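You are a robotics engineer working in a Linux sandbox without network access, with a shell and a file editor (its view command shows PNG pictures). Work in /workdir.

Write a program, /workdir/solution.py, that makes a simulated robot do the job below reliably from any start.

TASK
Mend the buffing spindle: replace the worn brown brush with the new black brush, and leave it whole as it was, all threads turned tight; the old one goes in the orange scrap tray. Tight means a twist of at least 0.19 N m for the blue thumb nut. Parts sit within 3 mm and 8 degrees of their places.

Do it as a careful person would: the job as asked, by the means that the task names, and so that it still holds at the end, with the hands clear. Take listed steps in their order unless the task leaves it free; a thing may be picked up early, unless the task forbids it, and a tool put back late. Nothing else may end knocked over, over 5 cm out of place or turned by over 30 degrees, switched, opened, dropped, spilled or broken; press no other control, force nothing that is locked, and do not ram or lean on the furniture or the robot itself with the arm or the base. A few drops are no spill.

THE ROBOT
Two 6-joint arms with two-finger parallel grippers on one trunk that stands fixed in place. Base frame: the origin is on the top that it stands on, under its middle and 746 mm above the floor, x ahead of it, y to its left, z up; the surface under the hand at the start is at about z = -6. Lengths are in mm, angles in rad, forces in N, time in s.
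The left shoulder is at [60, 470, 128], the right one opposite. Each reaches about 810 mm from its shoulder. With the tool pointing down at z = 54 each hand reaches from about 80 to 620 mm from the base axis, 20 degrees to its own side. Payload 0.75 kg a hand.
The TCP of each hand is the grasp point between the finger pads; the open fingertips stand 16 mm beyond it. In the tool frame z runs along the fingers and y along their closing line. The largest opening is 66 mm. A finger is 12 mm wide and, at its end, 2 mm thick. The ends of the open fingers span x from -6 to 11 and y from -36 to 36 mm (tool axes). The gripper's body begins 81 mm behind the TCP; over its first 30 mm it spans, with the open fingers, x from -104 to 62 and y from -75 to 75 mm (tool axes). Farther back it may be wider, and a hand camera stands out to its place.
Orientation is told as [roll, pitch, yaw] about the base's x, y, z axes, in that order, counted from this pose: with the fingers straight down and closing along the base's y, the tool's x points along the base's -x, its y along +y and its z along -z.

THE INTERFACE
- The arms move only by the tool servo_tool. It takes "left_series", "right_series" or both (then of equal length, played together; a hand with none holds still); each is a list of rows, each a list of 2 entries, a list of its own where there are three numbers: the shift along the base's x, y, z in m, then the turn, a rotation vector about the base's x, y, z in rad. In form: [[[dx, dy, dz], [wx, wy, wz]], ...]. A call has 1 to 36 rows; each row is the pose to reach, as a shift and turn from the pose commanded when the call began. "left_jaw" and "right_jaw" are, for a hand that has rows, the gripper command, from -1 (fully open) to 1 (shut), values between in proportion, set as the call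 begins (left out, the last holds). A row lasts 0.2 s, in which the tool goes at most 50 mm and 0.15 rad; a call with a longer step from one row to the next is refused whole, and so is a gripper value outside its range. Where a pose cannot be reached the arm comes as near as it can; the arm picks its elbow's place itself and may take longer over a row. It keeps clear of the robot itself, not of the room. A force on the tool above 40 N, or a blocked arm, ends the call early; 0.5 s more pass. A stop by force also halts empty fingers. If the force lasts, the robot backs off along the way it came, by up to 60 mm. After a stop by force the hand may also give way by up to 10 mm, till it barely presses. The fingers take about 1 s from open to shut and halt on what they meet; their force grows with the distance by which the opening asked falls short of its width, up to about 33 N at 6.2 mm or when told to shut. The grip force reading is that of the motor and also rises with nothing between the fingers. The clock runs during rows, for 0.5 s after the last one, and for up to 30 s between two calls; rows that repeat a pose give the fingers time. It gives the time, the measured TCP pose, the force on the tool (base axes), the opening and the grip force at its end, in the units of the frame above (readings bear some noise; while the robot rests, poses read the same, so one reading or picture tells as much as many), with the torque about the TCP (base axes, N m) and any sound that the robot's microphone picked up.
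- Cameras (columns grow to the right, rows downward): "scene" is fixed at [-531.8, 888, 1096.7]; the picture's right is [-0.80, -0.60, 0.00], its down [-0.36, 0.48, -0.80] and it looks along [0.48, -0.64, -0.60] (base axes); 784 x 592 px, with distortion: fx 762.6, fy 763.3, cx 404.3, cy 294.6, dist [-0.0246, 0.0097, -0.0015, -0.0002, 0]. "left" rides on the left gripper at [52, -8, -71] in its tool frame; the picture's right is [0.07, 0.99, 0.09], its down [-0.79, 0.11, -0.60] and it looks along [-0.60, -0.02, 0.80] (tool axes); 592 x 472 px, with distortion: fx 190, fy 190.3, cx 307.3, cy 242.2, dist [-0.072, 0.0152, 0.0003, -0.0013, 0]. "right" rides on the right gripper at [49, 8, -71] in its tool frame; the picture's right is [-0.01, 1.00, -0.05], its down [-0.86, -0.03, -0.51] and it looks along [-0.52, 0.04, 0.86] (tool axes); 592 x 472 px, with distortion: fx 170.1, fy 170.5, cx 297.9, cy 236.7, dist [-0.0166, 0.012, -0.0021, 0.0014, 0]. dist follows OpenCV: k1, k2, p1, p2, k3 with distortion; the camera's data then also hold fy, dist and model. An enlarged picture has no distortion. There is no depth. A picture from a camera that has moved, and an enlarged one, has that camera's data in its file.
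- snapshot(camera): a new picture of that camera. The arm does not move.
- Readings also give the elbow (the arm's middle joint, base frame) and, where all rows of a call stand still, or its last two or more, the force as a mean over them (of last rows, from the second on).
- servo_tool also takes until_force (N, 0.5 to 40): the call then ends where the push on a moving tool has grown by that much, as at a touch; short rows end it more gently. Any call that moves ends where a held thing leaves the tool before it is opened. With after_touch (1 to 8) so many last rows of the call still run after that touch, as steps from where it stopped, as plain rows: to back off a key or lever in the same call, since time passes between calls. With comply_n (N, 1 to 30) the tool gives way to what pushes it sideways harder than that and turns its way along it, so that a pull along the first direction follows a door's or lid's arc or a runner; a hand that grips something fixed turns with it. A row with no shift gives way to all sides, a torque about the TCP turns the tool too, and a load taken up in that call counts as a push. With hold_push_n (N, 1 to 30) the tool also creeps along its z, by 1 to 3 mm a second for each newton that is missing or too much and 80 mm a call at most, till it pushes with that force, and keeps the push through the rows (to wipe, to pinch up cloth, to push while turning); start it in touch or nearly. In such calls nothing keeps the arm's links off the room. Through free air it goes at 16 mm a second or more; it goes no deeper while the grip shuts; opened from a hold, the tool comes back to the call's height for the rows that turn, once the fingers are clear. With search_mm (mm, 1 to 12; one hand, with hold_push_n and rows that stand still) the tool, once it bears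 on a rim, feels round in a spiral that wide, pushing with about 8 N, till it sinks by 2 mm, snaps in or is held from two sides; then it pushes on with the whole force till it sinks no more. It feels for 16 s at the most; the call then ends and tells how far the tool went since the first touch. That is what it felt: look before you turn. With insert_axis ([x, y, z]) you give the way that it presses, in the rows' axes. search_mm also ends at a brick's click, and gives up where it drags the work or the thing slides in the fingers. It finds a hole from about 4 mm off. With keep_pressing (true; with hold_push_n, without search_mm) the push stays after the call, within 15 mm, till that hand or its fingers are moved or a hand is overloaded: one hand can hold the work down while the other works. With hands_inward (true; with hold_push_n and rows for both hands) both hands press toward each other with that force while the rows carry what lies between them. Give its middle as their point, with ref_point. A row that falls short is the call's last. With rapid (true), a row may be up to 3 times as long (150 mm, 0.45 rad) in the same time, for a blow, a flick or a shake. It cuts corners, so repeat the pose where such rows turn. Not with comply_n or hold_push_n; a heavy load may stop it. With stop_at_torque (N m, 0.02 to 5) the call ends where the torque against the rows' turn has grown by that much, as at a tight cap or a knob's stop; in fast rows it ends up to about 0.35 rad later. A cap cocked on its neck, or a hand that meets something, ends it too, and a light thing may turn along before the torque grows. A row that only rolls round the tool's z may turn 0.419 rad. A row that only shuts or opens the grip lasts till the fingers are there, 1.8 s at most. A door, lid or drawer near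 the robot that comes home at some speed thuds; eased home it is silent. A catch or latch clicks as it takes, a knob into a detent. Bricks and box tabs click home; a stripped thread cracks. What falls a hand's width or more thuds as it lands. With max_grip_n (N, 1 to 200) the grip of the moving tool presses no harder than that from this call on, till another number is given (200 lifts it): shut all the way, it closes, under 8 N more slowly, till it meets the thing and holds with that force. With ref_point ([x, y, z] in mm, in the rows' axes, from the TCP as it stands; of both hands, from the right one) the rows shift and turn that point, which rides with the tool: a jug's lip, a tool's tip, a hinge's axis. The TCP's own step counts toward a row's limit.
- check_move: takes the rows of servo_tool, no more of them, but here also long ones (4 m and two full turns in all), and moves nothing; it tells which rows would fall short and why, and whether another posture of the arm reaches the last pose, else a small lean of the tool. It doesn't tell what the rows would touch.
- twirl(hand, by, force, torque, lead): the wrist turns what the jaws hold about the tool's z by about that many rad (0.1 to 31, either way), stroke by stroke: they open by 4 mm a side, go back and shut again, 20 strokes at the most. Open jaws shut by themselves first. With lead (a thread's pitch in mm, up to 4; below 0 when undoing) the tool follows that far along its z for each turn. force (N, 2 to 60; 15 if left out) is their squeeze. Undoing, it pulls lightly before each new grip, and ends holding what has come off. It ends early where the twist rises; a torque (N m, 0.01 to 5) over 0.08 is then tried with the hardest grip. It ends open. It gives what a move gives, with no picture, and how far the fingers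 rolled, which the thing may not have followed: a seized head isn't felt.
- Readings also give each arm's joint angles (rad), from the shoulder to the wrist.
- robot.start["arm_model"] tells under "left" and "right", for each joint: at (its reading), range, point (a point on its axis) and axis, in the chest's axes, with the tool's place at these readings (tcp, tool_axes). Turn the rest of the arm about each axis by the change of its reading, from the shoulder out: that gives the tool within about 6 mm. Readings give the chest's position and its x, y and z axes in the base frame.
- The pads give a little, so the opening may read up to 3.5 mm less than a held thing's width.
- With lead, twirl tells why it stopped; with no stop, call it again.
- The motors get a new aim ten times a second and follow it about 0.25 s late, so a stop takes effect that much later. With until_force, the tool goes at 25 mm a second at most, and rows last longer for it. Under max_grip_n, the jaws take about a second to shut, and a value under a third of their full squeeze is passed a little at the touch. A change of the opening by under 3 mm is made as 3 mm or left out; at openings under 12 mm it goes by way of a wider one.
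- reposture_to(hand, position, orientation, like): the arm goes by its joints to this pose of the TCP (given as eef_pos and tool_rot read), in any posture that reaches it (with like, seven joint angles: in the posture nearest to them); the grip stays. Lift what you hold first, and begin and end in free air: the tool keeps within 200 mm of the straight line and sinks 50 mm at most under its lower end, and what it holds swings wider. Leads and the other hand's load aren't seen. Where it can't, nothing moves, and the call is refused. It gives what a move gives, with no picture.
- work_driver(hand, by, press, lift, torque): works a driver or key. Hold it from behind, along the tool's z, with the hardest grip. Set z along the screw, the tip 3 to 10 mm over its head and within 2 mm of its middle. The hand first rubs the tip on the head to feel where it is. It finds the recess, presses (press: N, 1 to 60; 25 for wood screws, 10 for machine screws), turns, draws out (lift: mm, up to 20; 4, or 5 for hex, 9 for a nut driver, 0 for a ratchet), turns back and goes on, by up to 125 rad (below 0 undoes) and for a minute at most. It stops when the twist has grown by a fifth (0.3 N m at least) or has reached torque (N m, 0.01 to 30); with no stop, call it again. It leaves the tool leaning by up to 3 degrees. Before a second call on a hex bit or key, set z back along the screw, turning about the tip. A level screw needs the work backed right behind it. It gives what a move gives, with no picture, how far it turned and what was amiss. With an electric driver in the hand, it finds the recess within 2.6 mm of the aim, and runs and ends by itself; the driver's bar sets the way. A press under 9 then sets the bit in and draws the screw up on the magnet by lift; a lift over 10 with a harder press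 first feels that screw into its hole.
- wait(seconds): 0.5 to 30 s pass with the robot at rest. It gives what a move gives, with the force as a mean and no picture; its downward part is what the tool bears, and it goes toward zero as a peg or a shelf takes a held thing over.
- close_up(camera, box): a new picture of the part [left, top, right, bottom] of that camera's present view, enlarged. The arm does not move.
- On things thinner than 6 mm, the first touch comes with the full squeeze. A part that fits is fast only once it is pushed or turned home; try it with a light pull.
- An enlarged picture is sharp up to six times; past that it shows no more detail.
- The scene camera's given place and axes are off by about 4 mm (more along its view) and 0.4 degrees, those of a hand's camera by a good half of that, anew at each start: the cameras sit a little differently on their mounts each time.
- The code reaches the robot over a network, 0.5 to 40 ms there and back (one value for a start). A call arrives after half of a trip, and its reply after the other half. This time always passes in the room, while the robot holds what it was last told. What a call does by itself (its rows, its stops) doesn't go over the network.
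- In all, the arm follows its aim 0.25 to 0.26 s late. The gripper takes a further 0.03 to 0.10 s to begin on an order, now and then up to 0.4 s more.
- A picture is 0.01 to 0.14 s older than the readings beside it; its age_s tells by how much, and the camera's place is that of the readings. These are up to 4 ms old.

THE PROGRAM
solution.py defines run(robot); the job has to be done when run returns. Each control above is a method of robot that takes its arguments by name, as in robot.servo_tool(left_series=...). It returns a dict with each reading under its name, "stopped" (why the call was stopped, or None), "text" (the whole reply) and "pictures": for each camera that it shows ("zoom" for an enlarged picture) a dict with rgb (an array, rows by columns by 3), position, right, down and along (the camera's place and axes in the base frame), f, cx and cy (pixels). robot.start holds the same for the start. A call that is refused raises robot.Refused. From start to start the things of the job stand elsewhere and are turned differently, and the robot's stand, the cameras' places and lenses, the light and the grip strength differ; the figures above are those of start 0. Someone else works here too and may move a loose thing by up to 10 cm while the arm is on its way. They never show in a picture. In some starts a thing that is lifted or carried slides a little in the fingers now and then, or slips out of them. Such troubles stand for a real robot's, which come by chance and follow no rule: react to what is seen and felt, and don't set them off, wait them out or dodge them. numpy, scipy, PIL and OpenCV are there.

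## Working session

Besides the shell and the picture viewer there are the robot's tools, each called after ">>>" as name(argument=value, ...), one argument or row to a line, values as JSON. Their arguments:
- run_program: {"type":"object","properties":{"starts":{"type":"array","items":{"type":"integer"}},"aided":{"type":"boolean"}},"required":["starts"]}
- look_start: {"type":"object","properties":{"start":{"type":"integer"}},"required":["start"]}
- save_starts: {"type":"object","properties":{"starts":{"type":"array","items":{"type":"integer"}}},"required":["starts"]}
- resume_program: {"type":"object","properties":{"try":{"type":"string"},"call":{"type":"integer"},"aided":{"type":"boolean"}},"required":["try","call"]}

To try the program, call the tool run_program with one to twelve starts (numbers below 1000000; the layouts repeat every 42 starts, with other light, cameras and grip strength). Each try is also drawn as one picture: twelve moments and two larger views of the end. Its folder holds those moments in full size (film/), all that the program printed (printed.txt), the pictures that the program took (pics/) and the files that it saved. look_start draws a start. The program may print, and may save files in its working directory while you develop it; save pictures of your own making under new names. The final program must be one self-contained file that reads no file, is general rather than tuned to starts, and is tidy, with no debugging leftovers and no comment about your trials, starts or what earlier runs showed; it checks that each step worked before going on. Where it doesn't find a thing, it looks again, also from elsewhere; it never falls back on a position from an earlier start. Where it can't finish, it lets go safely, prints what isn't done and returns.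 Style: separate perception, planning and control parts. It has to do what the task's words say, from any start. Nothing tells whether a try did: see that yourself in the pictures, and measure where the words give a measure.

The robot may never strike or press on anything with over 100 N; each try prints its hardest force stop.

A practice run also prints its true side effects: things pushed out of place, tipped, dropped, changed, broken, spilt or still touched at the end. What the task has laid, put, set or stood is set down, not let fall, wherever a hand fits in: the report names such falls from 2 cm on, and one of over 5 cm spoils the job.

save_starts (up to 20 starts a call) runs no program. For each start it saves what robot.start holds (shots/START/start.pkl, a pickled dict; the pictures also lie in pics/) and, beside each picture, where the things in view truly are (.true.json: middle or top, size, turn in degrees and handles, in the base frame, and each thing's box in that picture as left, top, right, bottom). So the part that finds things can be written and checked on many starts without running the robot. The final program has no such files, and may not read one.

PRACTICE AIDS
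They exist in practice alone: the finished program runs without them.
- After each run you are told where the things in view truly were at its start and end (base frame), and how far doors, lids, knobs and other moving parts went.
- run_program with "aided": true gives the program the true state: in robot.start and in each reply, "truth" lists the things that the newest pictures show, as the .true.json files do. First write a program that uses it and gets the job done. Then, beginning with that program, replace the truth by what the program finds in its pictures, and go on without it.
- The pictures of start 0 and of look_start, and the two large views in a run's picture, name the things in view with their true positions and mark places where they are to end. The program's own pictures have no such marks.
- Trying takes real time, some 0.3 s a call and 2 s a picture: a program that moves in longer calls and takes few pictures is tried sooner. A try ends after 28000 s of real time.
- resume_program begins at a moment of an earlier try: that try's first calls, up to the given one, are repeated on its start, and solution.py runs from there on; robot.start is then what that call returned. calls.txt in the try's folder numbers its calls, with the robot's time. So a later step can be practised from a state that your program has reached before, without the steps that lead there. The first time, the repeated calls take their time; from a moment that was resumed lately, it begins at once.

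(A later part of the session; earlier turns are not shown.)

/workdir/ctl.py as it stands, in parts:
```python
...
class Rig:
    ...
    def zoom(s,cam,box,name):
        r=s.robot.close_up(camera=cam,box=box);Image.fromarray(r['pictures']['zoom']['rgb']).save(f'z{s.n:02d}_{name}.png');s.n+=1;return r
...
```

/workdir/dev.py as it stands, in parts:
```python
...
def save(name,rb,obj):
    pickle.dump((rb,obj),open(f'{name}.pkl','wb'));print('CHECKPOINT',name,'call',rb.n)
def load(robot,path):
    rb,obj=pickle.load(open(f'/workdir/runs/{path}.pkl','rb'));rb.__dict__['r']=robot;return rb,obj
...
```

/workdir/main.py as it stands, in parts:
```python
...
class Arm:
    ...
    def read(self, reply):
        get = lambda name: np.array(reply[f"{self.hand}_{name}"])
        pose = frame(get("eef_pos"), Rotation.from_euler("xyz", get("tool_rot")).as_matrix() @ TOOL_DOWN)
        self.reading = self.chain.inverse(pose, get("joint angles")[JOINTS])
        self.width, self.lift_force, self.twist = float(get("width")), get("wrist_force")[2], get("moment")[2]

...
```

>>> run_program(
  starts=[207,249,128,130,133,134,136,137,138,141,142,143],
)

```text
start 207: the program ran to its end; ended at 1043 s after 714 calls; force stops 1, the hardest at 40 N; side effects: none; picture: runs/042_start207/film.png
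truly, at the start (base frame, mm): buffing spindle middle [384.0, 1.0, 69.0], turned -125.0 degrees; cotton buffing wheel middle [384.0, 1.0, 41.0], turned -125.0 degrees; steel spacer middle [384.0, 1.0, 60.0], turned -125.0 degrees; new black brush middle [357.0, 185.0, 29.0], turned -73.0 degrees; clamp flange middle [384.0, 1.0, 115.0], turned -125.0 degrees; blue thumb nut middle [384.0, 1.0, 132.0], turned 150.0 degrees; worn brown brush middle [384.0, 1.0, 87.0], turned -125.0 degrees; scrap top [348.0, -224.0, 4.0], turned -79.0 degrees; orange scrap tray middle [348.0, -224.0, 15.0], turned -79.0 degrees; brush board middle [391.0, 171.0, 10.0], turned -88.0 degrees; leaflet middle [614.0, 145.0, 132.0], turned -90.0 degrees; red plug middle [324.0, -524.0, 5.0], turned 90.0 degrees
truly, at the end (base frame, mm): buffing spindle middle [359.0, -16.0, 69.0], turned -112.0 degrees; cotton buffing wheel middle [359.0, -16.0, 41.0], turned -111.0 degrees; steel spacer middle [359.0, -16.0, 60.0], turned -110.0 degrees; new black brush middle [358.0, -17.0, 87.0], turned -81.0 degrees; clamp flange middle [359.0, -16.0, 115.0], turned -96.0 degrees; blue thumb nut middle [359.0, -16.0, 130.0], turned 171.0 degrees; worn brown brush middle [353.0, -221.0, 25.0], turned -135.0 degrees; red plug middle [324.0, -524.0, 5.0], turned 90.0 degrees; orange scrap tray middle [348.0, -224.0, 15.0], turned -79.0 degrees; red plug middle [293.0, -553.0, 5.0], turned -122.0 degrees; white lead middle [339.0, 557.0, 2.0]; red lead middle [398.0, -561.0, 2.0]; brush board middle [391.0, 171.0, 10.0], turned -88.0 degrees
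Trouble in taking off the nut: stopped in row 23 (right hand): the force on the tool passed its limit at 40 N (the readings are from after the stop); the commanded pose is now the measured one
Trouble in mounting the new brush: stopped in row 6 (left hand): the held thing left the tool; the commanded pose is now the measured one
The spindle is mended, with the nut tightened to 0.37 N m.

start 249: the program ran to its end; ended at 1107 s after 742 calls; force stops 0; side effects: none; picture: runs/042_start249/film.png
truly, at the start (base frame, mm): buffing spindle middle [384.0, 1.0, 69.0], turned -125.0 degrees; cotton buffing wheel middle [384.0, 1.0, 41.0], turned -125.0 degrees; new black brush middle [357.0, 185.0, 29.0], turned -73.0 degrees; clamp flange middle [384.0, 1.0, 115.0], turned -125.0 degrees; blue thumb nut middle [384.0, 1.0, 132.0], turned 150.0 degrees; worn brown brush middle [384.0, 1.0, 87.0], turned -125.0 degrees; scrap top [348.0, -224.0, 4.0], turned -79.0 degrees; orange scrap tray middle [348.0, -224.0, 15.0], turned -79.0 degrees; brush board middle [391.0, 171.0, 10.0], turned -88.0 degrees; leaflet middle [614.0, 145.0, 132.0], turned -90.0 degrees; red plug middle [324.0, -524.0, 5.0], turned 90.0 degrees
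truly, at the end (base frame, mm): buffing spindle middle [365.0, -28.0, 69.0], turned -130.0 degrees; cotton buffing wheel middle [365.0, -28.0, 41.0], turned -130.0 degrees; new black brush middle [365.0, -28.0, 87.0], turned -125.0 degrees; clamp flange middle [364.0, -27.0, 115.0], turned -128.0 degrees; blue thumb nut middle [365.0, -28.0, 130.0], turned 88.0 degrees; worn brown brush middle [347.0, -221.0, 25.0], turned -138.0 degrees; scrap top [348.0, -224.0, 4.0], turned -79.0 degrees; white plug middle [245.0, 535.0, 5.0], turned -100.0 degrees; red plug middle [324.0, -524.0, 5.0], turned 90.0 degrees; orange scrap tray middle [348.0, -224.0, 15.0], turned -79.0 degrees; red plug middle [293.0, -553.0, 5.0], turned -122.0 degrees; white plug middle [244.0, 575.0, 5.0], turned 147.0 degrees; white lead middle [339.0, 557.0, 2.0]; red lead middle [398.0, -561.0, 2.0]; brush board middle [391.0, 171.0, 10.0], turned -88.0 degrees
Trouble in putting the worn brush in the tray: stopped in row 6 (right hand): the held thing left the tool; the commanded pose is now the measured one
Trouble in mounting the new brush: stopped in row 15 (right hand): the held thing left the tool; the commanded pose is now the measured one
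The spindle is mended, with the nut tightened to 0.35 N m.

start 128: the program ran to its end; ended at 940 s after 658 calls; force stops 0; side effects: none; picture: runs/042_start128/film.png
truly, at the start (base frame, mm): buffing spindle middle [259.0, 29.0, 64.0], turned -99.0 degrees; cotton buffing wheel middle [259.0, 29.0, 36.0], turned -99.0 degrees; new black brush middle [330.0, 138.0, 24.0], turned -142.0 degrees; clamp flange middle [259.0, 29.0, 110.0], turned -99.0 degrees; blue thumb nut middle [259.0, 29.0, 125.0], turned -99.0 degrees; worn brown brush middle [259.0, 29.0, 82.0], turned -99.0 degrees; scrap top [361.0, -247.0, -2.0], turned -109.0 degrees; brush board middle [381.0, 178.0, 4.0], turned -99.0 degrees; orange scrap tray middle [361.0, -247.0, 9.0], turned -109.0 degrees; leaflet middle [589.0, 33.0, 126.0], turned -95.0 degrees
truly, at the end (base frame, mm): buffing spindle middle [257.0, 31.0, 64.0], turned -99.0 degrees; cotton buffing wheel middle [257.0, 31.0, 36.0], turned -98.0 degrees; new black brush middle [257.0, 31.0, 82.0], turned -154.0 degrees; clamp flange middle [258.0, 31.0, 110.0], turned -87.0 degrees; blue thumb nut middle [257.0, 31.0, 125.0], turned -60.0 degrees; worn brown brush middle [363.0, -244.0, 19.0], turned -129.0 degrees; scrap top [361.0, -247.0, -2.0], turned -109.0 degrees; white plug middle [267.0, 514.0, -1.0], turned -103.0 degrees; orange scrap tray middle [361.0, -247.0, 9.0], turned -109.0 degrees; red plug middle [213.0, -544.0, -1.0], turned -101.0 degrees; white plug middle [268.0, 554.0, -1.0], turned 145.0 degrees; white lead middle [361.0, 531.0, -4.0]; red lead middle [299.0, -571.0, -4.0]; red plug middle [201.0, -583.0, -1.0], turned -82.0 degrees; brush board middle [381.0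, 178.0, 4.0], turned -99.0 degrees
The spindle is mended, with the nut tightened to 0.34 N m.

start 130: the program ran to its end; ended at 1016 s after 694 calls; force stops 0; side effects: none; picture: runs/042_start130/film.png
truly, at the start (base frame, mm): buffing spindle middle [404.0, 84.0, 70.0], turned -130.0 degrees; cotton buffing wheel middle [404.0, 84.0, 40.0], turned -130.0 degrees; new black brush middle [343.0, 377.0, 28.0], turned -150.0 degrees; clamp flange middle [404.0, 84.0, 118.0], turned -130.0 degrees; blue thumb nut middle [404.0, 84.0, 135.0], turned -86.0 degrees; worn brown brush middle [404.0, 84.0, 89.0], turned -130.0 degrees; scrap top [304.0, -99.0, 1.0], turned -89.0 degrees; brush board middle [292.0, 323.0, 8.0], turned -99.0 degrees; orange scrap tray middle [304.0, -99.0, 12.0], turned -89.0 degrees; leaflet middle [595.0, 159.0, 129.0], turned -87.0 degrees; red plug middle [222.0, -433.0, 2.0], turned 122.0 degrees
truly, at the end (base frame, mm): buffing spindle middle [402.0, 82.0, 70.0], turned -133.0 degrees; cotton buffing wheel middle [402.0, 82.0, 40.0], turned -133.0 degrees; new black brush middle [402.0, 82.0, 89.0], turned -179.0 degrees; clamp flange middle [402.0, 83.0, 118.0], turned -118.0 degrees; blue thumb nut middle [402.0, 82.0, 134.0], turned 30.0 degrees; worn brown brush middle [309.0, -95.0, 23.0], turned -167.0 degrees; scrap top [304.0, -99.0, 1.0], turned -89.0 degrees; red plug middle [222.0, -433.0, 2.0], turned 122.0 degrees; brush board middle [292.0, 323.0, 8.0], turned -99.0 degrees; red plug middle [235.0, -465.0, 2.0], turned 68.0 degrees; red lead middle [319.0, -448.0, -1.0]; white plug middle [230.0, 606.0, 2.0], turned -66.0 degrees; orange scrap tray middle [304.0, -99.0,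 12.0], turned -89.0 degrees; white plug middle [175.0, 639.0, 2.0], turned -59.0 degrees; white lead middle [270.0, 684.0, -1.0]
Trouble in putting the worn brush in the tray: stopped in row 5 (right hand): the held thing left the tool; the commanded pose is now the measured one
The spindle is mended, with the nut tightened to 0.35 N m.

start 133: the program ran to its end; ended at 953 s after 659 calls; force stops 0; side effects: none; picture: runs/042_start133/film.png
truly, at the start (base frame, mm): buffing spindle middle [373.0, 109.0, 70.0], turned -93.0 degrees; cotton buffing wheel middle [373.0, 109.0, 42.0], turned -93.0 degrees; steel spacer middle [373.0, 109.0, 61.0], turned -93.0 degrees; new black brush middle [319.0, 312.0, 30.0], turned -164.0 degrees; clamp flange middle [373.0, 109.0, 117.0], turned -93.0 degrees; blue thumb nut middle [373.0, 109.0, 132.0], turned -93.0 degrees; worn brown brush middle [373.0, 109.0, 88.0], turned -93.0 degrees; scrap top [393.0, -67.0, 4.0], turned -82.0 degrees; orange scrap tray middle [393.0, -67.0, 16.0], turned -82.0 degrees; brush board middle [345.0, 303.0, 10.0], turned -74.0 degrees; leaflet middle [588.0, 127.0, 132.0], turned -83.0 degrees; red lead middle [371.0, -393.0, 2.0]; red plug middle [309.0, -415.0, 7.0], turned 172.0 degrees; red plug middle [266.0, -422.0, 5.0], turned -142.0 degrees
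truly, at the end (base frame, mm): buffing spindle middle [372.0, 113.0, 70.0], turned -90.0 degrees; cotton buffing wheel middle [372.0, 113.0, 42.0], turned -90.0 degrees; steel spacer middle [372.0, 113.0, 61.0], turned -89.0 degrees; new black brush middle [372.0, 113.0, 88.0], turned 177.0 degrees; clamp flange middle [372.0, 113.0, 117.0], turned -86.0 degrees; blue thumb nut middle [372.0, 113.0, 132.0], turned 49.0 degrees; worn brown brush middle [392.0, -62.0, 25.0], turned -131.0 degrees; scrap top [393.0, -67.0, 4.0], turned -82.0 degrees; red plug middle [266.0, -422.0, 5.0], turned -142.0 degrees; red plug middle [309.0, -415.0, 7.0], turned 172.0 degrees; brush board middle [345.0, 303.0, 10.0], turned -74.0 degrees; red lead middle [371.0, -393.0, 2.0]; white lead middle [231.0, 653.0, 2.0]; orange scrap tray middle [393.0, -67.0, 16.0], turned -82.0 degrees
The spindle is mended, with the nut tightened to 0.35 N m.

start 134: the program ran to its end; ended at 874 s after 605 calls; force stops 0; side effects: none; picture: runs/042_start134/film.png
truly, at the start (base frame, mm): buffing spindle middle [206.0, 41.0, 66.0], turned -144.0 degrees; cotton buffing wheel middle [206.0, 41.0, 38.0], turned -144.0 degrees; new black brush middle [386.0, 269.0, 26.0], turned 23.0 degrees; clamp flange middle [206.0, 41.0, 112.0], turned -144.0 degrees; blue thumb nut middle [206.0, 41.0, 128.0], turned -144.0 degrees; worn brown brush middle [206.0, 41.0, 85.0], turned -144.0 degrees; scrap top [310.0, -179.0, 0.0], turned -92.0 degrees; brush board middle [354.0, 242.0, 7.0], turned -110.0 degrees; orange scrap tray middle [310.0, -179.0, 12.0], turned -92.0 degrees; leaflet middle [569.0, -36.0, 129.0], turned -97.0 degrees
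truly, at the end (base frame, mm): buffing spindle middle [206.0, 41.0, 66.0], turned -143.0 degrees; cotton buffing wheel middle [206.0, 41.0, 38.0], turned -143.0 degrees; new black brush middle [207.0, 41.0, 85.0], turned 0.0 degrees; clamp flange middle [206.0, 41.0, 112.0], turned -137.0 degrees; blue thumb nut middle [206.0, 41.0, 128.0], turned -69.0 degrees; worn brown brush middle [313.0, -173.0, 22.0], turned -165.0 degrees; scrap top [310.0, -179.0, 0.0], turned -92.0 degrees; red plug middle [197.0, -444.0, 2.0], turned 28.0 degrees; red lead middle [286.0, -481.0, -1.0]; brush board middle [354.0, 242.0, 7.0], turned -110.0 degrees; white plug middle [261.0, 562.0, 2.0], turned -111.0 degrees; red plug middle [224.0, -561.0, 2.0], turned 131.0 degrees; orange scrap tray middle [310.0, -179.0, 12.0], turned -92.0 degrees; white lead middle [365.0, 552.0, -2.0]; white plug middle [305.0, 627.0, 2.0], turned -137.0 degrees
The spindle is mended, with the nut tightened to 0.34 N m.

start 136: the program ran to its end; ended at 984 s after 667 calls; force stops 0; side effects: none; picture: runs/042_start136/film.png
truly, at the start (base frame, mm): buffing spindle middle [299.0, 124.0, 64.0], turned -99.0 degrees; cotton buffing wheel middle [299.0, 124.0, 36.0], turned -99.0 degrees; new black brush middle [391.0, 270.0, 24.0], turned 174.0 degrees; clamp flange middle [299.0, 124.0, 110.0], turned -99.0 degrees; blue thumb nut middle [299.0, 124.0, 128.0], turned -118.0 degrees; worn brown brush middle [299.0, 124.0, 83.0], turned -99.0 degrees; scrap top [335.0, -124.0, -1.0], turned -98.0 degrees; orange scrap tray middle [335.0, -124.0, 9.0], turned -98.0 degrees; brush board middle [366.0, 321.0, 5.0], turned -98.0 degrees; leaflet middle [612.0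, -9.0, 127.0], turned -84.0 degrees; red plug middle [260.0, -409.0, 1.0], turned 89.0 degrees
truly, at the end (base frame, mm): 
Trouble in putting the worn brush in the tray: stopped in row 6 (right hand): the held thing left the tool; the commanded pose is now the measured one
The spindle is mended, with the nut tightened to 0.34 N m.

start 137: the program ran to its end; ended at 993 s after 680 calls; force stops 0; side effects: none; picture: runs/042_start137/film.png
truly, at the start (base frame, mm): buffing spindle middle [342.0, 132.0, 66.0], turned -33.0 degrees; cotton buffing wheel middle [342.0, 132.0, 38.0], turned -33.0 degrees; steel spacer middle [342.0, 132.0, 58.0], turned -33.0 degrees; new black brush middle [301.0, 327.0, 26.0], turned -16.0 degrees; clamp flange middle [342.0, 132.0, 112.0], turned -33.0 degrees; blue thumb nut middle [342.0, 132.0, 127.0], turned -33.0 degrees; worn brown brush middle [342.0, 132.0, 84.0], turned -33.0 degrees; scrap top [333.0, -145.0, 0.0], turned -80.0 degrees; orange scrap tray middle [333.0, -145.0, 11.0], turned -80.0 degrees; brush board middle [301.0, 327.0, 7.0], turned -97.0 degrees; leaflet middle [582.0, 117.0, 129.0], turned -90.0 degrees
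truly, at the end (base frame, mm): buffing spindle middle [339.0, 133.0, 66.0], turned -35.0 degrees; cotton buffing wheel middle [339.0, 133.0, 38.0], turned -35.0 degrees; steel spacer middle [339.0, 133.0, 58.0], turned -34.0 degrees; new black brush middle [338.0, 133.0, 84.0], turned -40.0 degrees; clamp flange middle [339.0, 133.0, 112.0], turned -31.0 degrees; blue thumb nut middle [339.0, 133.0, 127.0], turned 152.0 degrees; worn brown brush middle [336.0, -143.0, 22.0], turned -69.0 degrees; scrap top [333.0, -145.0, 0.0], turned -80.0 degrees; brush board middle [296.0, 330.0, 7.0], turned -97.0 degrees; red plug middle [287.0, -422.0, 2.0], turned -62.0 degrees; red plug middle [284.0, -448.0, 2.0], turned -77.0 degrees; red lead middle [371.0, -399.0, -1.0]; orange scrap tray middle [333.0, -145.0, 11.0], turned -80.0 degrees
Trouble in putting the worn brush in the tray: stopped in row 12 (right hand): the held thing left the tool; the commanded pose is now the measured one
Trouble in mounting the new brush: stopped in row 8 (left hand): the held thing left the tool; the commanded pose is now the measured one
The spindle is mended, with the nut tightened to 0.35 N m.

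start 138: the program ran to its end; ended at 935 s after 641 calls; force stops 0; side effects: none; picture: runs/042_start138/film.png
truly, at the start (base frame, mm): buffing spindle middle [311.0, -75.0, 64.0], turned -99.0 degrees; cotton buffing wheel middle [311.0, -75.0, 34.0], turned -99.0 degrees; new black brush middle [443.0, 217.0, 22.0], turned 86.0 degrees; clamp flange middle [311.0, -75.0, 113.0], turned -99.0 degrees; blue thumb nut middle [311.0, -75.0, 130.0], turned 179.0 degrees; worn brown brush middle [311.0, -75.0, 83.0], turned -99.0 degrees; scrap top [343.0, -304.0, -6.0], turned -80.0 degrees; brush board middle [411.0, 158.0, 1.0], turned -98.0 degrees; orange scrap tray middle [343.0, -304.0, 5.0], turned -80.0 degrees; leaflet middle [610.0, 60.0, 123.0], turned -97.0 degrees; red lead middle [291.0, -550.0, -8.0]; red plug middle [177.0, -558.0, -4.0], turned 154.0 degrees
truly, at the end (base frame, mm): buffing spindle middle [309.0, -75.0, 64.0], turned -97.0 degrees; cotton buffing wheel middle [309.0, -75.0, 34.0], turned -98.0 degrees; new black brush middle [309.0, -75.0, 83.0], turned 19.0 degrees; clamp flange middle [310.0, -74.0, 113.0], turned -97.0 degrees; blue thumb nut middle [309.0, -75.0, 129.0], turned 20.0 degrees; worn brown brush middle [345.0, -297.0, 17.0], turned -117.0 degrees; scrap top [343.0, -304.0, -6.0], turned -80.0 degrees; orange scrap tray middle [343.0, -304.0, 5.0], turned -80.0 degrees; white plug middle [314.0, 490.0, -4.0], turned 121.0 degrees; white plug middle [279.0, 539.0, -4.0], turned 94.0 degrees; red lead middle [291.0, -550.0, -8.0]; red plug middle [177.0, -558.0, -4.0], turned 154.0 degrees; white lead middle [380.0, 550.0, -8.0]; brush board middle [411.0, 158.0, 1.0], turned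 -98.0 degrees; red plug middle [258.0, -639.0, -4.0], turned 111.0 degrees
The spindle is mended, with the nut tightened to 0.33 N m.

start 141: the program ran to its end; ended at 985 s after 681 calls; force stops 0; side effects: none; picture: runs/042_start141/film.png
truly, at the start (base frame, mm): buffing spindle middle [298.0, 92.0, 66.0], turned -86.0 degrees; cotton buffing wheel middle [298.0, 92.0, 37.0], turned -86.0 degrees; steel spacer middle [298.0, 92.0, 57.0], turned -86.0 degrees; new black brush middle [336.0, 288.0, 24.0], turned 136.0 degrees; clamp flange middle [298.0, 92.0, 115.0], turned -86.0 degrees; blue thumb nut middle [298.0, 92.0, 131.0], turned -86.0 degrees; worn brown brush middle [298.0, 92.0, 86.0], turned -86.0 degrees; scrap top [372.0, -156.0, -3.0], turned -71.0 degrees; brush board middle [382.0, 308.0, 4.0], turned -113.0 degrees; orange scrap tray middle [372.0, -156.0, 9.0], turned -71.0 degrees; leaflet middle [605.0, 45.0, 125.0], turned -91.0 degrees; white plug middle [306.0, 558.0, -2.0], turned -59.0 degrees
truly, at the end (base frame, mm): buffing spindle middle [302.0, 94.0, 66.0], turned -87.0 degrees; cotton buffing wheel middle [303.0, 94.0, 37.0], turned -87.0 degrees; steel spacer middle [303.0, 94.0, 57.0], turned -86.0 degrees; new black brush middle [303.0, 94.0, 86.0], turned 115.0 degrees; clamp flange middle [303.0, 94.0, 115.0], turned -80.0 degrees; blue thumb nut middle [302.0, 94.0, 131.0], turned 106.0 degrees; worn brown brush middle [376.0, -151.0, 19.0], turned -137.0 degrees; scrap top [372.0, -156.0, -3.0], turned -71.0 degrees; red plug middle [168.0, -417.0, -2.0], turned 73.0 degrees; red lead middle [269.0, -450.0, -5.0]; red plug middle [195.0, -522.0, -2.0], turned -70.0 degrees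; brush board middle [382.0, 308.0, 4.0], turned -113.0 degrees; white plug middle [306.0, 558.0, -2.0], turned -59.0 degrees; orange scrap tray middle [372.0, -156.0, 9.0], turned -71.0 degrees; white plug middle [285.0, 618.0, -2.0], turned -65.0 degrees; white lead middle [377.0, 636.0, -5.0]
The spindle is mended, with the nut tightened to 0.36 N m.

start 142: the program ran to its end; ended at 852 s after 600 calls; force stops 0; side effects: none; picture: runs/042_start142/film.png
truly, at the start (base frame, mm): buffing spindle middle [258.0, 52.0, 65.0], turned -121.0 degrees; cotton buffing wheel middle [258.0, 52.0, 37.0], turned -121.0 degrees; new black brush middle [402.0, 251.0, 25.0], turned 95.0 degrees; clamp flange middle [258.0, 52.0, 111.0], turned -121.0 degrees; blue thumb nut middle [258.0, 52.0, 127.0], turned 65.0 degrees; worn brown brush middle [258.0, 52.0, 83.0], turned -121.0 degrees; scrap top [279.0, -165.0, -1.0], turned -95.0 degrees; orange scrap tray middle [279.0, -165.0, 9.0], turned -95.0 degrees; brush board middle [355.0, 286.0, 6.0], turned -105.0 degrees; leaflet middle [568.0, 63.0, 128.0], turned -92.0 degrees; red plug middle [182.0, -399.0, 1.0], turned 87.0 degrees; red lead middle [278.0, -445.0, -3.0]; red plug middle [192.0, -486.0, 1.0], turned 94.0 degrees
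truly, at the end (base frame, mm): buffing spindle middle [260.0, 56.0, 65.0], turned -117.0 degrees; cotton buffing wheel middle [260.0, 56.0, 37.0], turned -117.0 degrees; new black brush middle [260.0, 56.0, 83.0], turned 72.0 degrees; clamp flange middle [260.0, 55.0, 111.0], turned -126.0 degrees; blue thumb nut middle [260.0, 56.0, 126.0], turned 52.0 degrees; worn brown brush middle [281.0, -164.0, 20.0], turned -126.0 degrees; scrap top [279.0, -165.0, -1.0], turned -95.0 degrees; red plug middle [182.0, -399.0, 1.0], turned 87.0 degrees; red lead middle [278.0, -445.0, -3.0]; red plug middle [192.0, -486.0, 1.0], turned 94.0 degrees; brush board middle [355.0, 286.0, 6.0], turned -105.0 degrees; orange scrap tray middle [279.0, -165.0, 9.0], turned -95.0 degrees; white plug middle [220.0, 585.0, 1.0], turned -115.0 degrees; white lead middle [318.0, 579.0, -3.0]; white plug middle [234.0, 617.0, 1.0], turned -107.0 degrees
The spindle is mended, with the nut tightened to 0.36 N m.

start 143: the program ran to its end; ended at 942 s after 670 calls; force stops 0; side effects: none; picture: runs/042_start143/film.png
truly, at the start (base frame, mm): buffing spindle middle [227.0, -95.0, 71.0], turned -98.0 degrees; cotton buffing wheel middle [227.0, -95.0, 42.0], turned -98.0 degrees; new black brush middle [353.0, 148.0, 30.0], turned 57.0 degrees; clamp flange middle [227.0, -95.0, 119.0], turned -98.0 degrees; blue thumb nut middle [227.0, -95.0, 134.0], turned -98.0 degrees; worn brown brush middle [227.0, -95.0, 90.0], turned -98.0 degrees; scrap top [269.0, -317.0, 2.0], turned -88.0 degrees; white lead middle [259.0, 392.0, 1.0]; white plug middle [182.0, 455.0, 4.0], turned 63.0 degrees; orange scrap tray middle [269.0, -317.0, 13.0], turned -88.0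 degrees; white plug middle [160.0, 384.0, 4.0], turned -103.0 degrees; red lead middle [294.0, -608.0, 1.0]; red plug middle [204.0, -596.0, 4.0], turned -89.0 degrees; red plug middle [198.0, -635.0, 4.0], turned -91.0 degrees; leaflet middle [549.0, -163.0, 131.0], turned -95.0 degrees
truly, at the end (base frame, mm): buffing spindle middle [228.0, -96.0, 71.0], turned -100.0 degrees; cotton buffing wheel middle [227.0, -96.0, 42.0], turned -100.0 degrees; new black brush middle [228.0, -95.0, 90.0], turned 22.0 degrees; clamp flange middle [228.0, -96.0, 119.0], turned -94.0 degrees; blue thumb nut middle [228.0, -96.0, 134.0], turned -80.0 degrees; worn brown brush middle [271.0, -315.0, 24.0], turned -127.0 degrees; scrap top [269.0, -317.0, 2.0], turned -88.0 degrees; white lead middle [259.0, 392.0, 1.0]; orange scrap tray middle [269.0, -317.0, 13.0], turned -88.0 degrees; white plug middle [160.0, 384.0, 4.0], turned -103.0 degrees; white plug middle [182.0, 455.0, 4.0], turned 63.0 degrees; red plug middle [204.0, -596.0, 4.0], turned -89.0 degrees; red lead middle [294.0, -608.0, 1.0]; red plug middle [198.0, -635.0, 4.0], turned -91.0 degrees; brush board middle [334.0, 124.0, 10.0], turned -75.0 degrees; leaflet middle [549.0, -163.0, 131.0], turned -95.0 degrees
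The spindle is mended, with the nut tightened to 0.37 N m.
```

View /workdir/runs/042_start136/film.png

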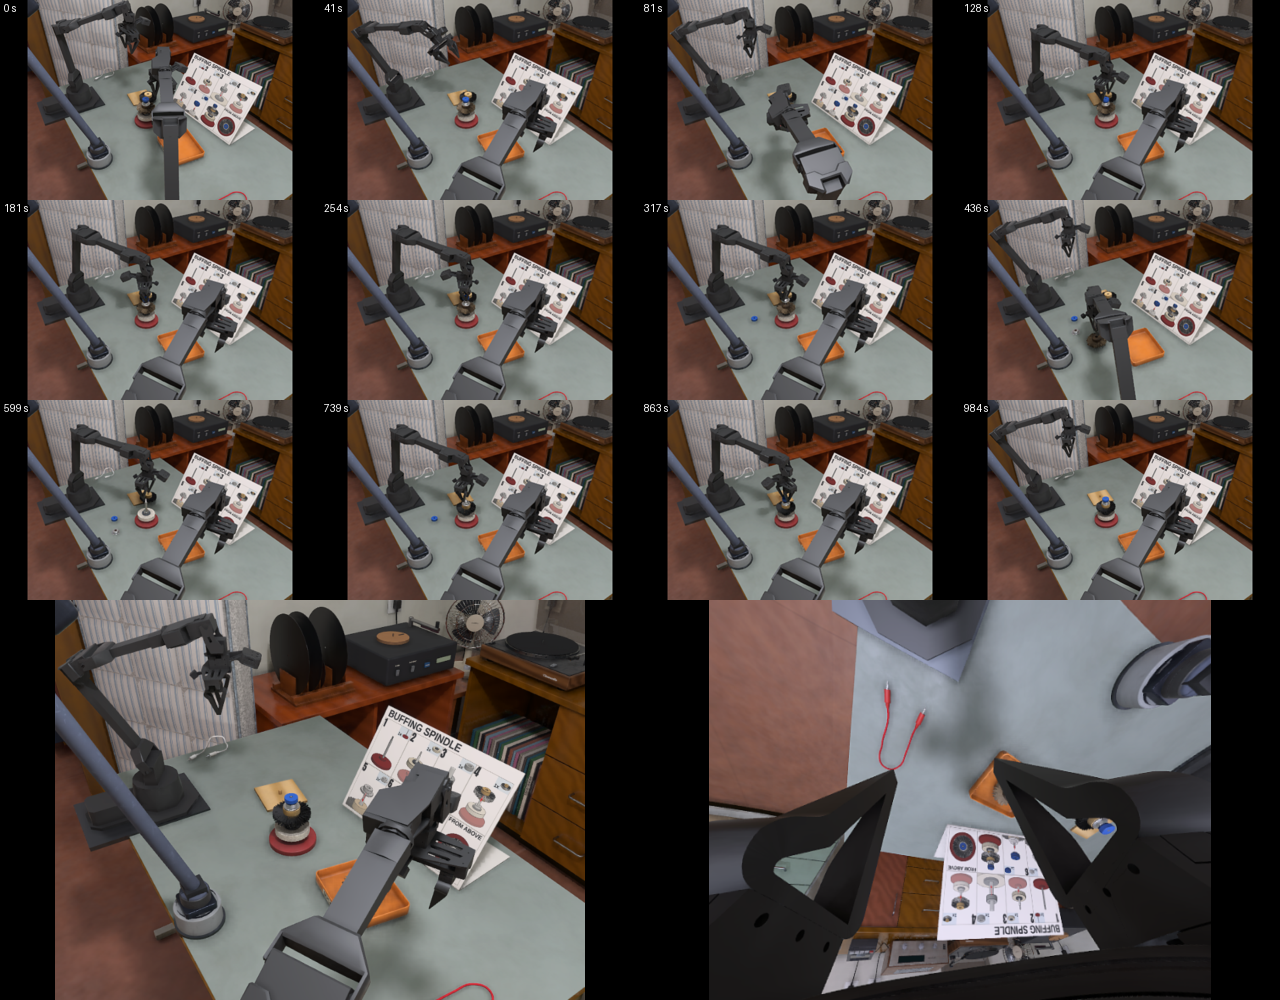

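```bash
cd /workdir; for r in 041_start167 042_start207 042_start249 042_start130 042_start136 042_start137; do echo $r $(grep reposture runs/$r/calls.txt | awk '{print $1"@"$2}'); done; ls runs/042_start136/pics | tail -5; ls runs/042_start136/film
```

```text
041_start167 1@0.8 3@4.9 305@488.7
042_start207 1@0.8 3@4.5 84@170.7 353@554.7
042_start249 1@0.8 3@4.3 294@477.0 409@668.8
042_start130 1@1.3 3@5.2 304@476.2
042_start136 1@0.8 3@5.3 289@466.1
042_start137 1@0.8 3@5.4 306@475.4 377@580.3
699_zoom.png
703_zoom.json
703_zoom.png
706_zoom.json
706_zoom.png
00_0s.png
01_41s.png
02_81s.png
03_128s.png
04_181s.png
05_254s.png
06_317s.png
07_436s.png
08_599s.png
09_739s.png
10_863s.png
11_984s.png
```

```bash
cd /workdir; python3 - <<'E'
import glob,re,os
from PIL import Image,ImageDraw
rows=[('041_start167',305),('042_start207',353),('042_start249',294),('042_start249',409),('042_start130',304),('042_start136',289),('042_start137',306),('042_start137',377)]
import json
print(json.load(open(sorted(glob.glob('runs/042_start136/pics/*zoom.json'))[3])).keys())
print(open('runs/042_start136/calls.txt').read().split('\n')[-3:])
print([os.path.basename(f) for f in sorted(glob.glob('runs/042_start136/pics/*.png'))][40:75])
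E
sed -n 280,295p runs/042_start136/calls.txt | tr '\n' ';'
```

```text
dict_keys(['position', 'right', 'down', 'along', 'f', 'cx', 'cy', 'age_s'])
['666 980.8 s servo_tool', '667 983.9 s servo_tool', '']
['259_right.png', '264_zoom.png', '266_zoom.png', '270_zoom.png', '293_zoom.png', '310_zoom.png', '313_zoom.png', '321_zoom.png', '332_right.png', '336_zoom.png', '340_right.png', '342_zoom.png', '347_zoom.png', '349_zoom.png', '354_zoom.png', '363_zoom.png', '377_zoom.png', '380_zoom.png', '385_zoom.png', '392_zoom.png', '408_zoom.png', '410_zoom.png', '415_right.png', '421_zoom.png', '423_zoom.png', '429_zoom.png', '431_zoom.png', '435_zoom.png', '442_zoom.png', '444_zoom.png', '469_zoom.png', '471_zoom.png', '477_zoom.png', '479_zoom.png', '483_zoom.png']
280 449.6 s servo_tool;281 449.6 s close_up;282 452.7 s servo_tool;283 455.3 s servo_tool;284 456.9 s servo_tool;285 460.4 s servo_tool;286 462.9 s servo_tool;287 464.6 s servo_tool;288 465.4 s servo_tool;289 466.1 s reposture_to;290 468.9 s servo_tool;291 468.9 s snapshot;292 471.5 s servo_tool;293 473.2 s servo_tool;294 474.6 s servo_tool;295 474.6 s close_up;
```

```bash
cd /workdir; python3 - <<'E'
from PIL import Image,ImageDraw
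fs=['321_zoom','332_right','336_zoom','392_zoom','410_zoom','415_right']
W=Image.new('RGB',(3*400,2*319))
for i,f in enumerate(fs):
    im=Image.open(f'runs/042_start136/pics/{f}.png').resize((400,319));ImageDraw.Draw(im).text((4,4),f,fill='yellow');W.paste(im,(i%3*400,i//3*319))
W.save('v/m136.png')
E
```

```text
(no output)
```

View /workdir/v/m136.png

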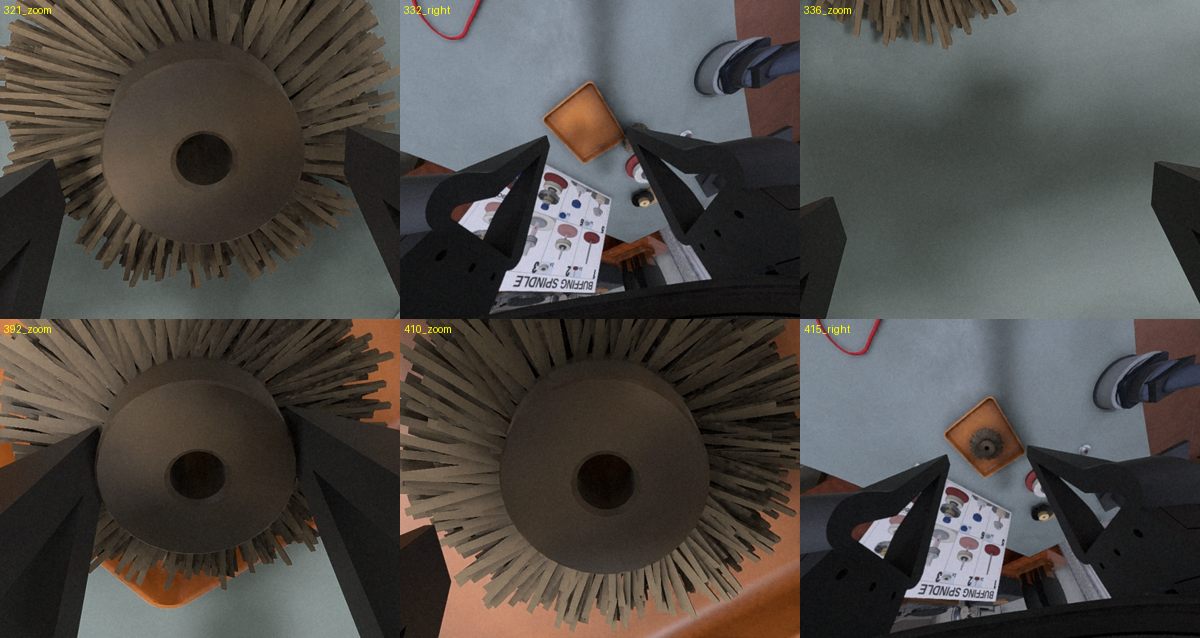

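```bash
cd /workdir; cp solution.py final_v1.py; sed -n 294,305p runs/042_start130/calls.txt | tr '\n' ';'; echo; sed -n 296,306p runs/041_start167/calls.txt | tr '\n' ';'; echo; sed -n 343,354p runs/042_start207/calls.txt | tr '\n' ';'; echo; sed -n 280,295p runs/042_start249/calls.txt | tr '\n' ';'; echo;  sed -n 296,307p runs/042_start137/calls.txt | tr '\n' ';'; echo;  sed -n 367,378p runs/042_start137/calls.txt | tr '\n' ';'
cat > solution.py <<'E'
def run(robot):
    r=robot.start
    for h in ('right',):
        print({k:r[k] for k in r if k.startswith(h) and 'joint' not in k})
        robot.close_up(camera=h,box=[200,150,400,310])
    r=robot.wait(seconds=0.5);print(r['right_width'],r['right_grasp_force'],r['stopped'])
    r=robot.snapshot(camera='scene')
    print([t for t in r['truth'] if 'worn' in str(t)] if isinstance(r['truth'],list) else str(r['truth'])[:300])
E
```

```text
294 459.4 s servo_tool;295 462.0 s servo_tool;296 462.0 s close_up;297 465.0 s servo_tool;298 466.3 s servo_tool;299 469.6 s servo_tool;300 471.5 s servo_tool;301 473.2 s servo_tool;302 474.5 s servo_tool;303 475.5 s servo_tool;304 476.2 s reposture_to;305 479.3 s servo_tool;
296 472.7 s servo_tool;297 472.8 s close_up;298 476.1 s servo_tool;299 478.5 s servo_tool;300 479.8 s servo_tool;301 483.2 s servo_tool;302 485.4 s servo_tool;303 487.2 s servo_tool;304 487.9 s servo_tool;305 488.7 s reposture_to;306 491.8 s servo_tool;
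343 536.6 s servo_tool;344 538.7 s servo_tool;345 538.8 s close_up;346 541.8 s servo_tool;347 544.2 s servo_tool;348 545.8 s servo_tool;349 549.1 s servo_tool;350 551.5 s servo_tool;351 553.2 s servo_tool;352 553.9 s servo_tool;353 554.7 s reposture_to;354 556.9 s servo_tool;
280 454.9 s servo_tool;281 454.9 s close_up;282 457.9 s servo_tool;283 460.2 s servo_tool;284 461.8 s servo_tool;285 463.5 s servo_tool;286 465.3 s servo_tool;287 467.0 s servo_tool;288 468.4 s servo_tool;289 470.3 s servo_tool;290 472.0 s servo_tool;291 473.7 s servo_tool;292 475.5 s servo_tool;293 476.2 s servo_tool;294 477.0 s reposture_to;295 480.4 s servo_tool;
296 456.7 s servo_tool;297 458.8 s servo_tool;298 458.8 s close_up;299 461.8 s servo_tool;300 464.1 s servo_tool;301 465.8 s servo_tool;302 468.9 s servo_tool;303 470.6 s servo_tool;304 473.9 s servo_tool;305 474.6 s servo_tool;306 475.4 s reposture_to;307 476.1 s servo_tool;
367 563.2 s servo_tool;368 565.3 s servo_tool;369 567.4 s servo_tool;370 567.4 s close_up;371 570.5 s servo_tool;372 571.8 s servo_tool;373 574.2 s servo_tool;374 576.0 s servo_tool;375 578.9 s servo_tool;376 579.6 s servo_tool;377 580.3 s reposture_to;378 582.7 s servo_tool;
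```

>>> resume_program(
  try="042_start136",
  call=285,
  aided=true,
)

```text
start 136: the program ran to its end; ended at 462 s after 3 calls; force stops 0; side effects: bs worn is still touched; picture: runs/043_start136/film.png
truly, at the start (base frame, mm): buffing spindle middle [299.0, 124.0, 64.0], turned -99.0 degrees; cotton buffing wheel middle [299.0, 124.0, 36.0], turned -99.0 degrees; new black brush middle [391.0, 270.0, 24.0], turned 174.0 degrees; clamp flange middle [299.0, 124.0, 110.0], turned -99.0 degrees; blue thumb nut middle [299.0, 124.0, 128.0], turned -118.0 degrees; worn brown brush middle [299.0, 124.0, 83.0], turned -99.0 degrees; scrap top [335.0, -124.0, -1.0], turned -98.0 degrees; orange scrap tray middle [335.0, -124.0, 9.0], turned -98.0 degrees; brush board middle [366.0, 321.0, 5.0], turned -98.0 degrees; leaflet middle [612.0, -9.0, 127.0], turned -84.0 degrees; red plug middle [260.0, -409.0, 1.0], turned 89.0 degrees
truly, at the end (base frame, mm): buffing spindle middle [299.0, 123.0, 64.0], turned -98.0 degrees; cotton buffing wheel middle [299.0, 123.0, 36.0], turned -98.0 degrees; steel spacer middle [299.0, 123.0, 56.0], turned -98.0 degrees; new black brush middle [391.0, 270.0, 24.0], turned 174.0 degrees; clamp flange middle [129.0, 126.0, 1.0], turned -116.0 degrees; blue thumb nut middle [160.0, 213.0, 3.0], turned 152.0 degrees; worn brown brush middle [181.0, 1.0, 34.0], turned -114.0 degrees; scrap top [335.0, -124.0, -1.0], turned -98.0 degrees; orange scrap tray middle [335.0, -124.0, 9.0], turned -98.0 degrees; brush board middle [366.0, 321.0, 5.0], turned -98.0 degrees; white plug middle [283.0, 636.0, 0.0], turned 97.0 degrees; white plug middle [220.0, 650.0, 0.0], turned 117.0 degrees;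 leaflet middle [612.0, -9.0, 127.0], turned -84.0 degrees; red plug middle [260.0, -409.0, 1.0], turned 89.0 degrees
{'right_eef_pos': [184.0, 2.7, 55.4], 'right_tool_rot': [-0.037, 0.017, 1.33], 'right_wrist_force': [0.3, 1.6, -5.9], 'right_moment': [0.12, -0.13, 0.04], 'right_width': 41.4, 'right_grasp_force': 32.8, 'right_elbow': [110.0, -267.9, 351.9]}
41.4 32.4 None
[{'name': 'worn brown brush', 'centre': [181.0, 1.0, 34.0], 'size': [95.0, 95.0, 43.0], 'yaw': -114.0, 'tilt': 1, 'foot_top_z': [12.0, 56.0]}]
```

```bash
cd /workdir; cp final_v1.py solution.py; ls runs/043_start136/pics; cat slips.py; python3 - <<'E'
from PIL import Image
import glob
f=sorted(glob.glob('runs/043_start136/pics/*zoom.png'))[-1];Image.open(f).resize((480,383)).save('v/z.png')
E
```

```text
328_zoom.json
328_zoom.png
330_scene.json
330_scene.png
import sys,glob,re,numpy as np
for d in sorted(sum([glob.glob(f'runs/{a}*') for a in sys.argv[1:]],[])):
    out=[];g=None
    for l in open(d+'/out.txt'):
        m=re.match(r'(\d+) (grasp|inhand \w+) \[([^\]]*)\]',l)
        if m:
            v=np.array(m[3].split(),float)
            if m[2]=='grasp': g=v
            else:
                if g is not None: out.append('%.0f'%(v-g)[2]+('(x%.0f t%s)'%((v-g)[0],m[1]) if abs(v-g).max()>2.5 else ''));g=None
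    print(d[5:],' '.join(out))
```

View /workdir/v/z.png

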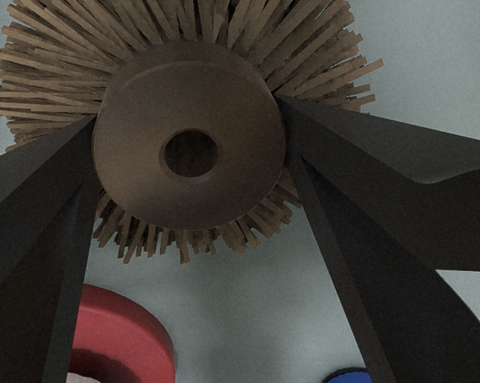

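```bash
cd /workdir; cmp solution.py main.py && echo same
```

```text
same
```

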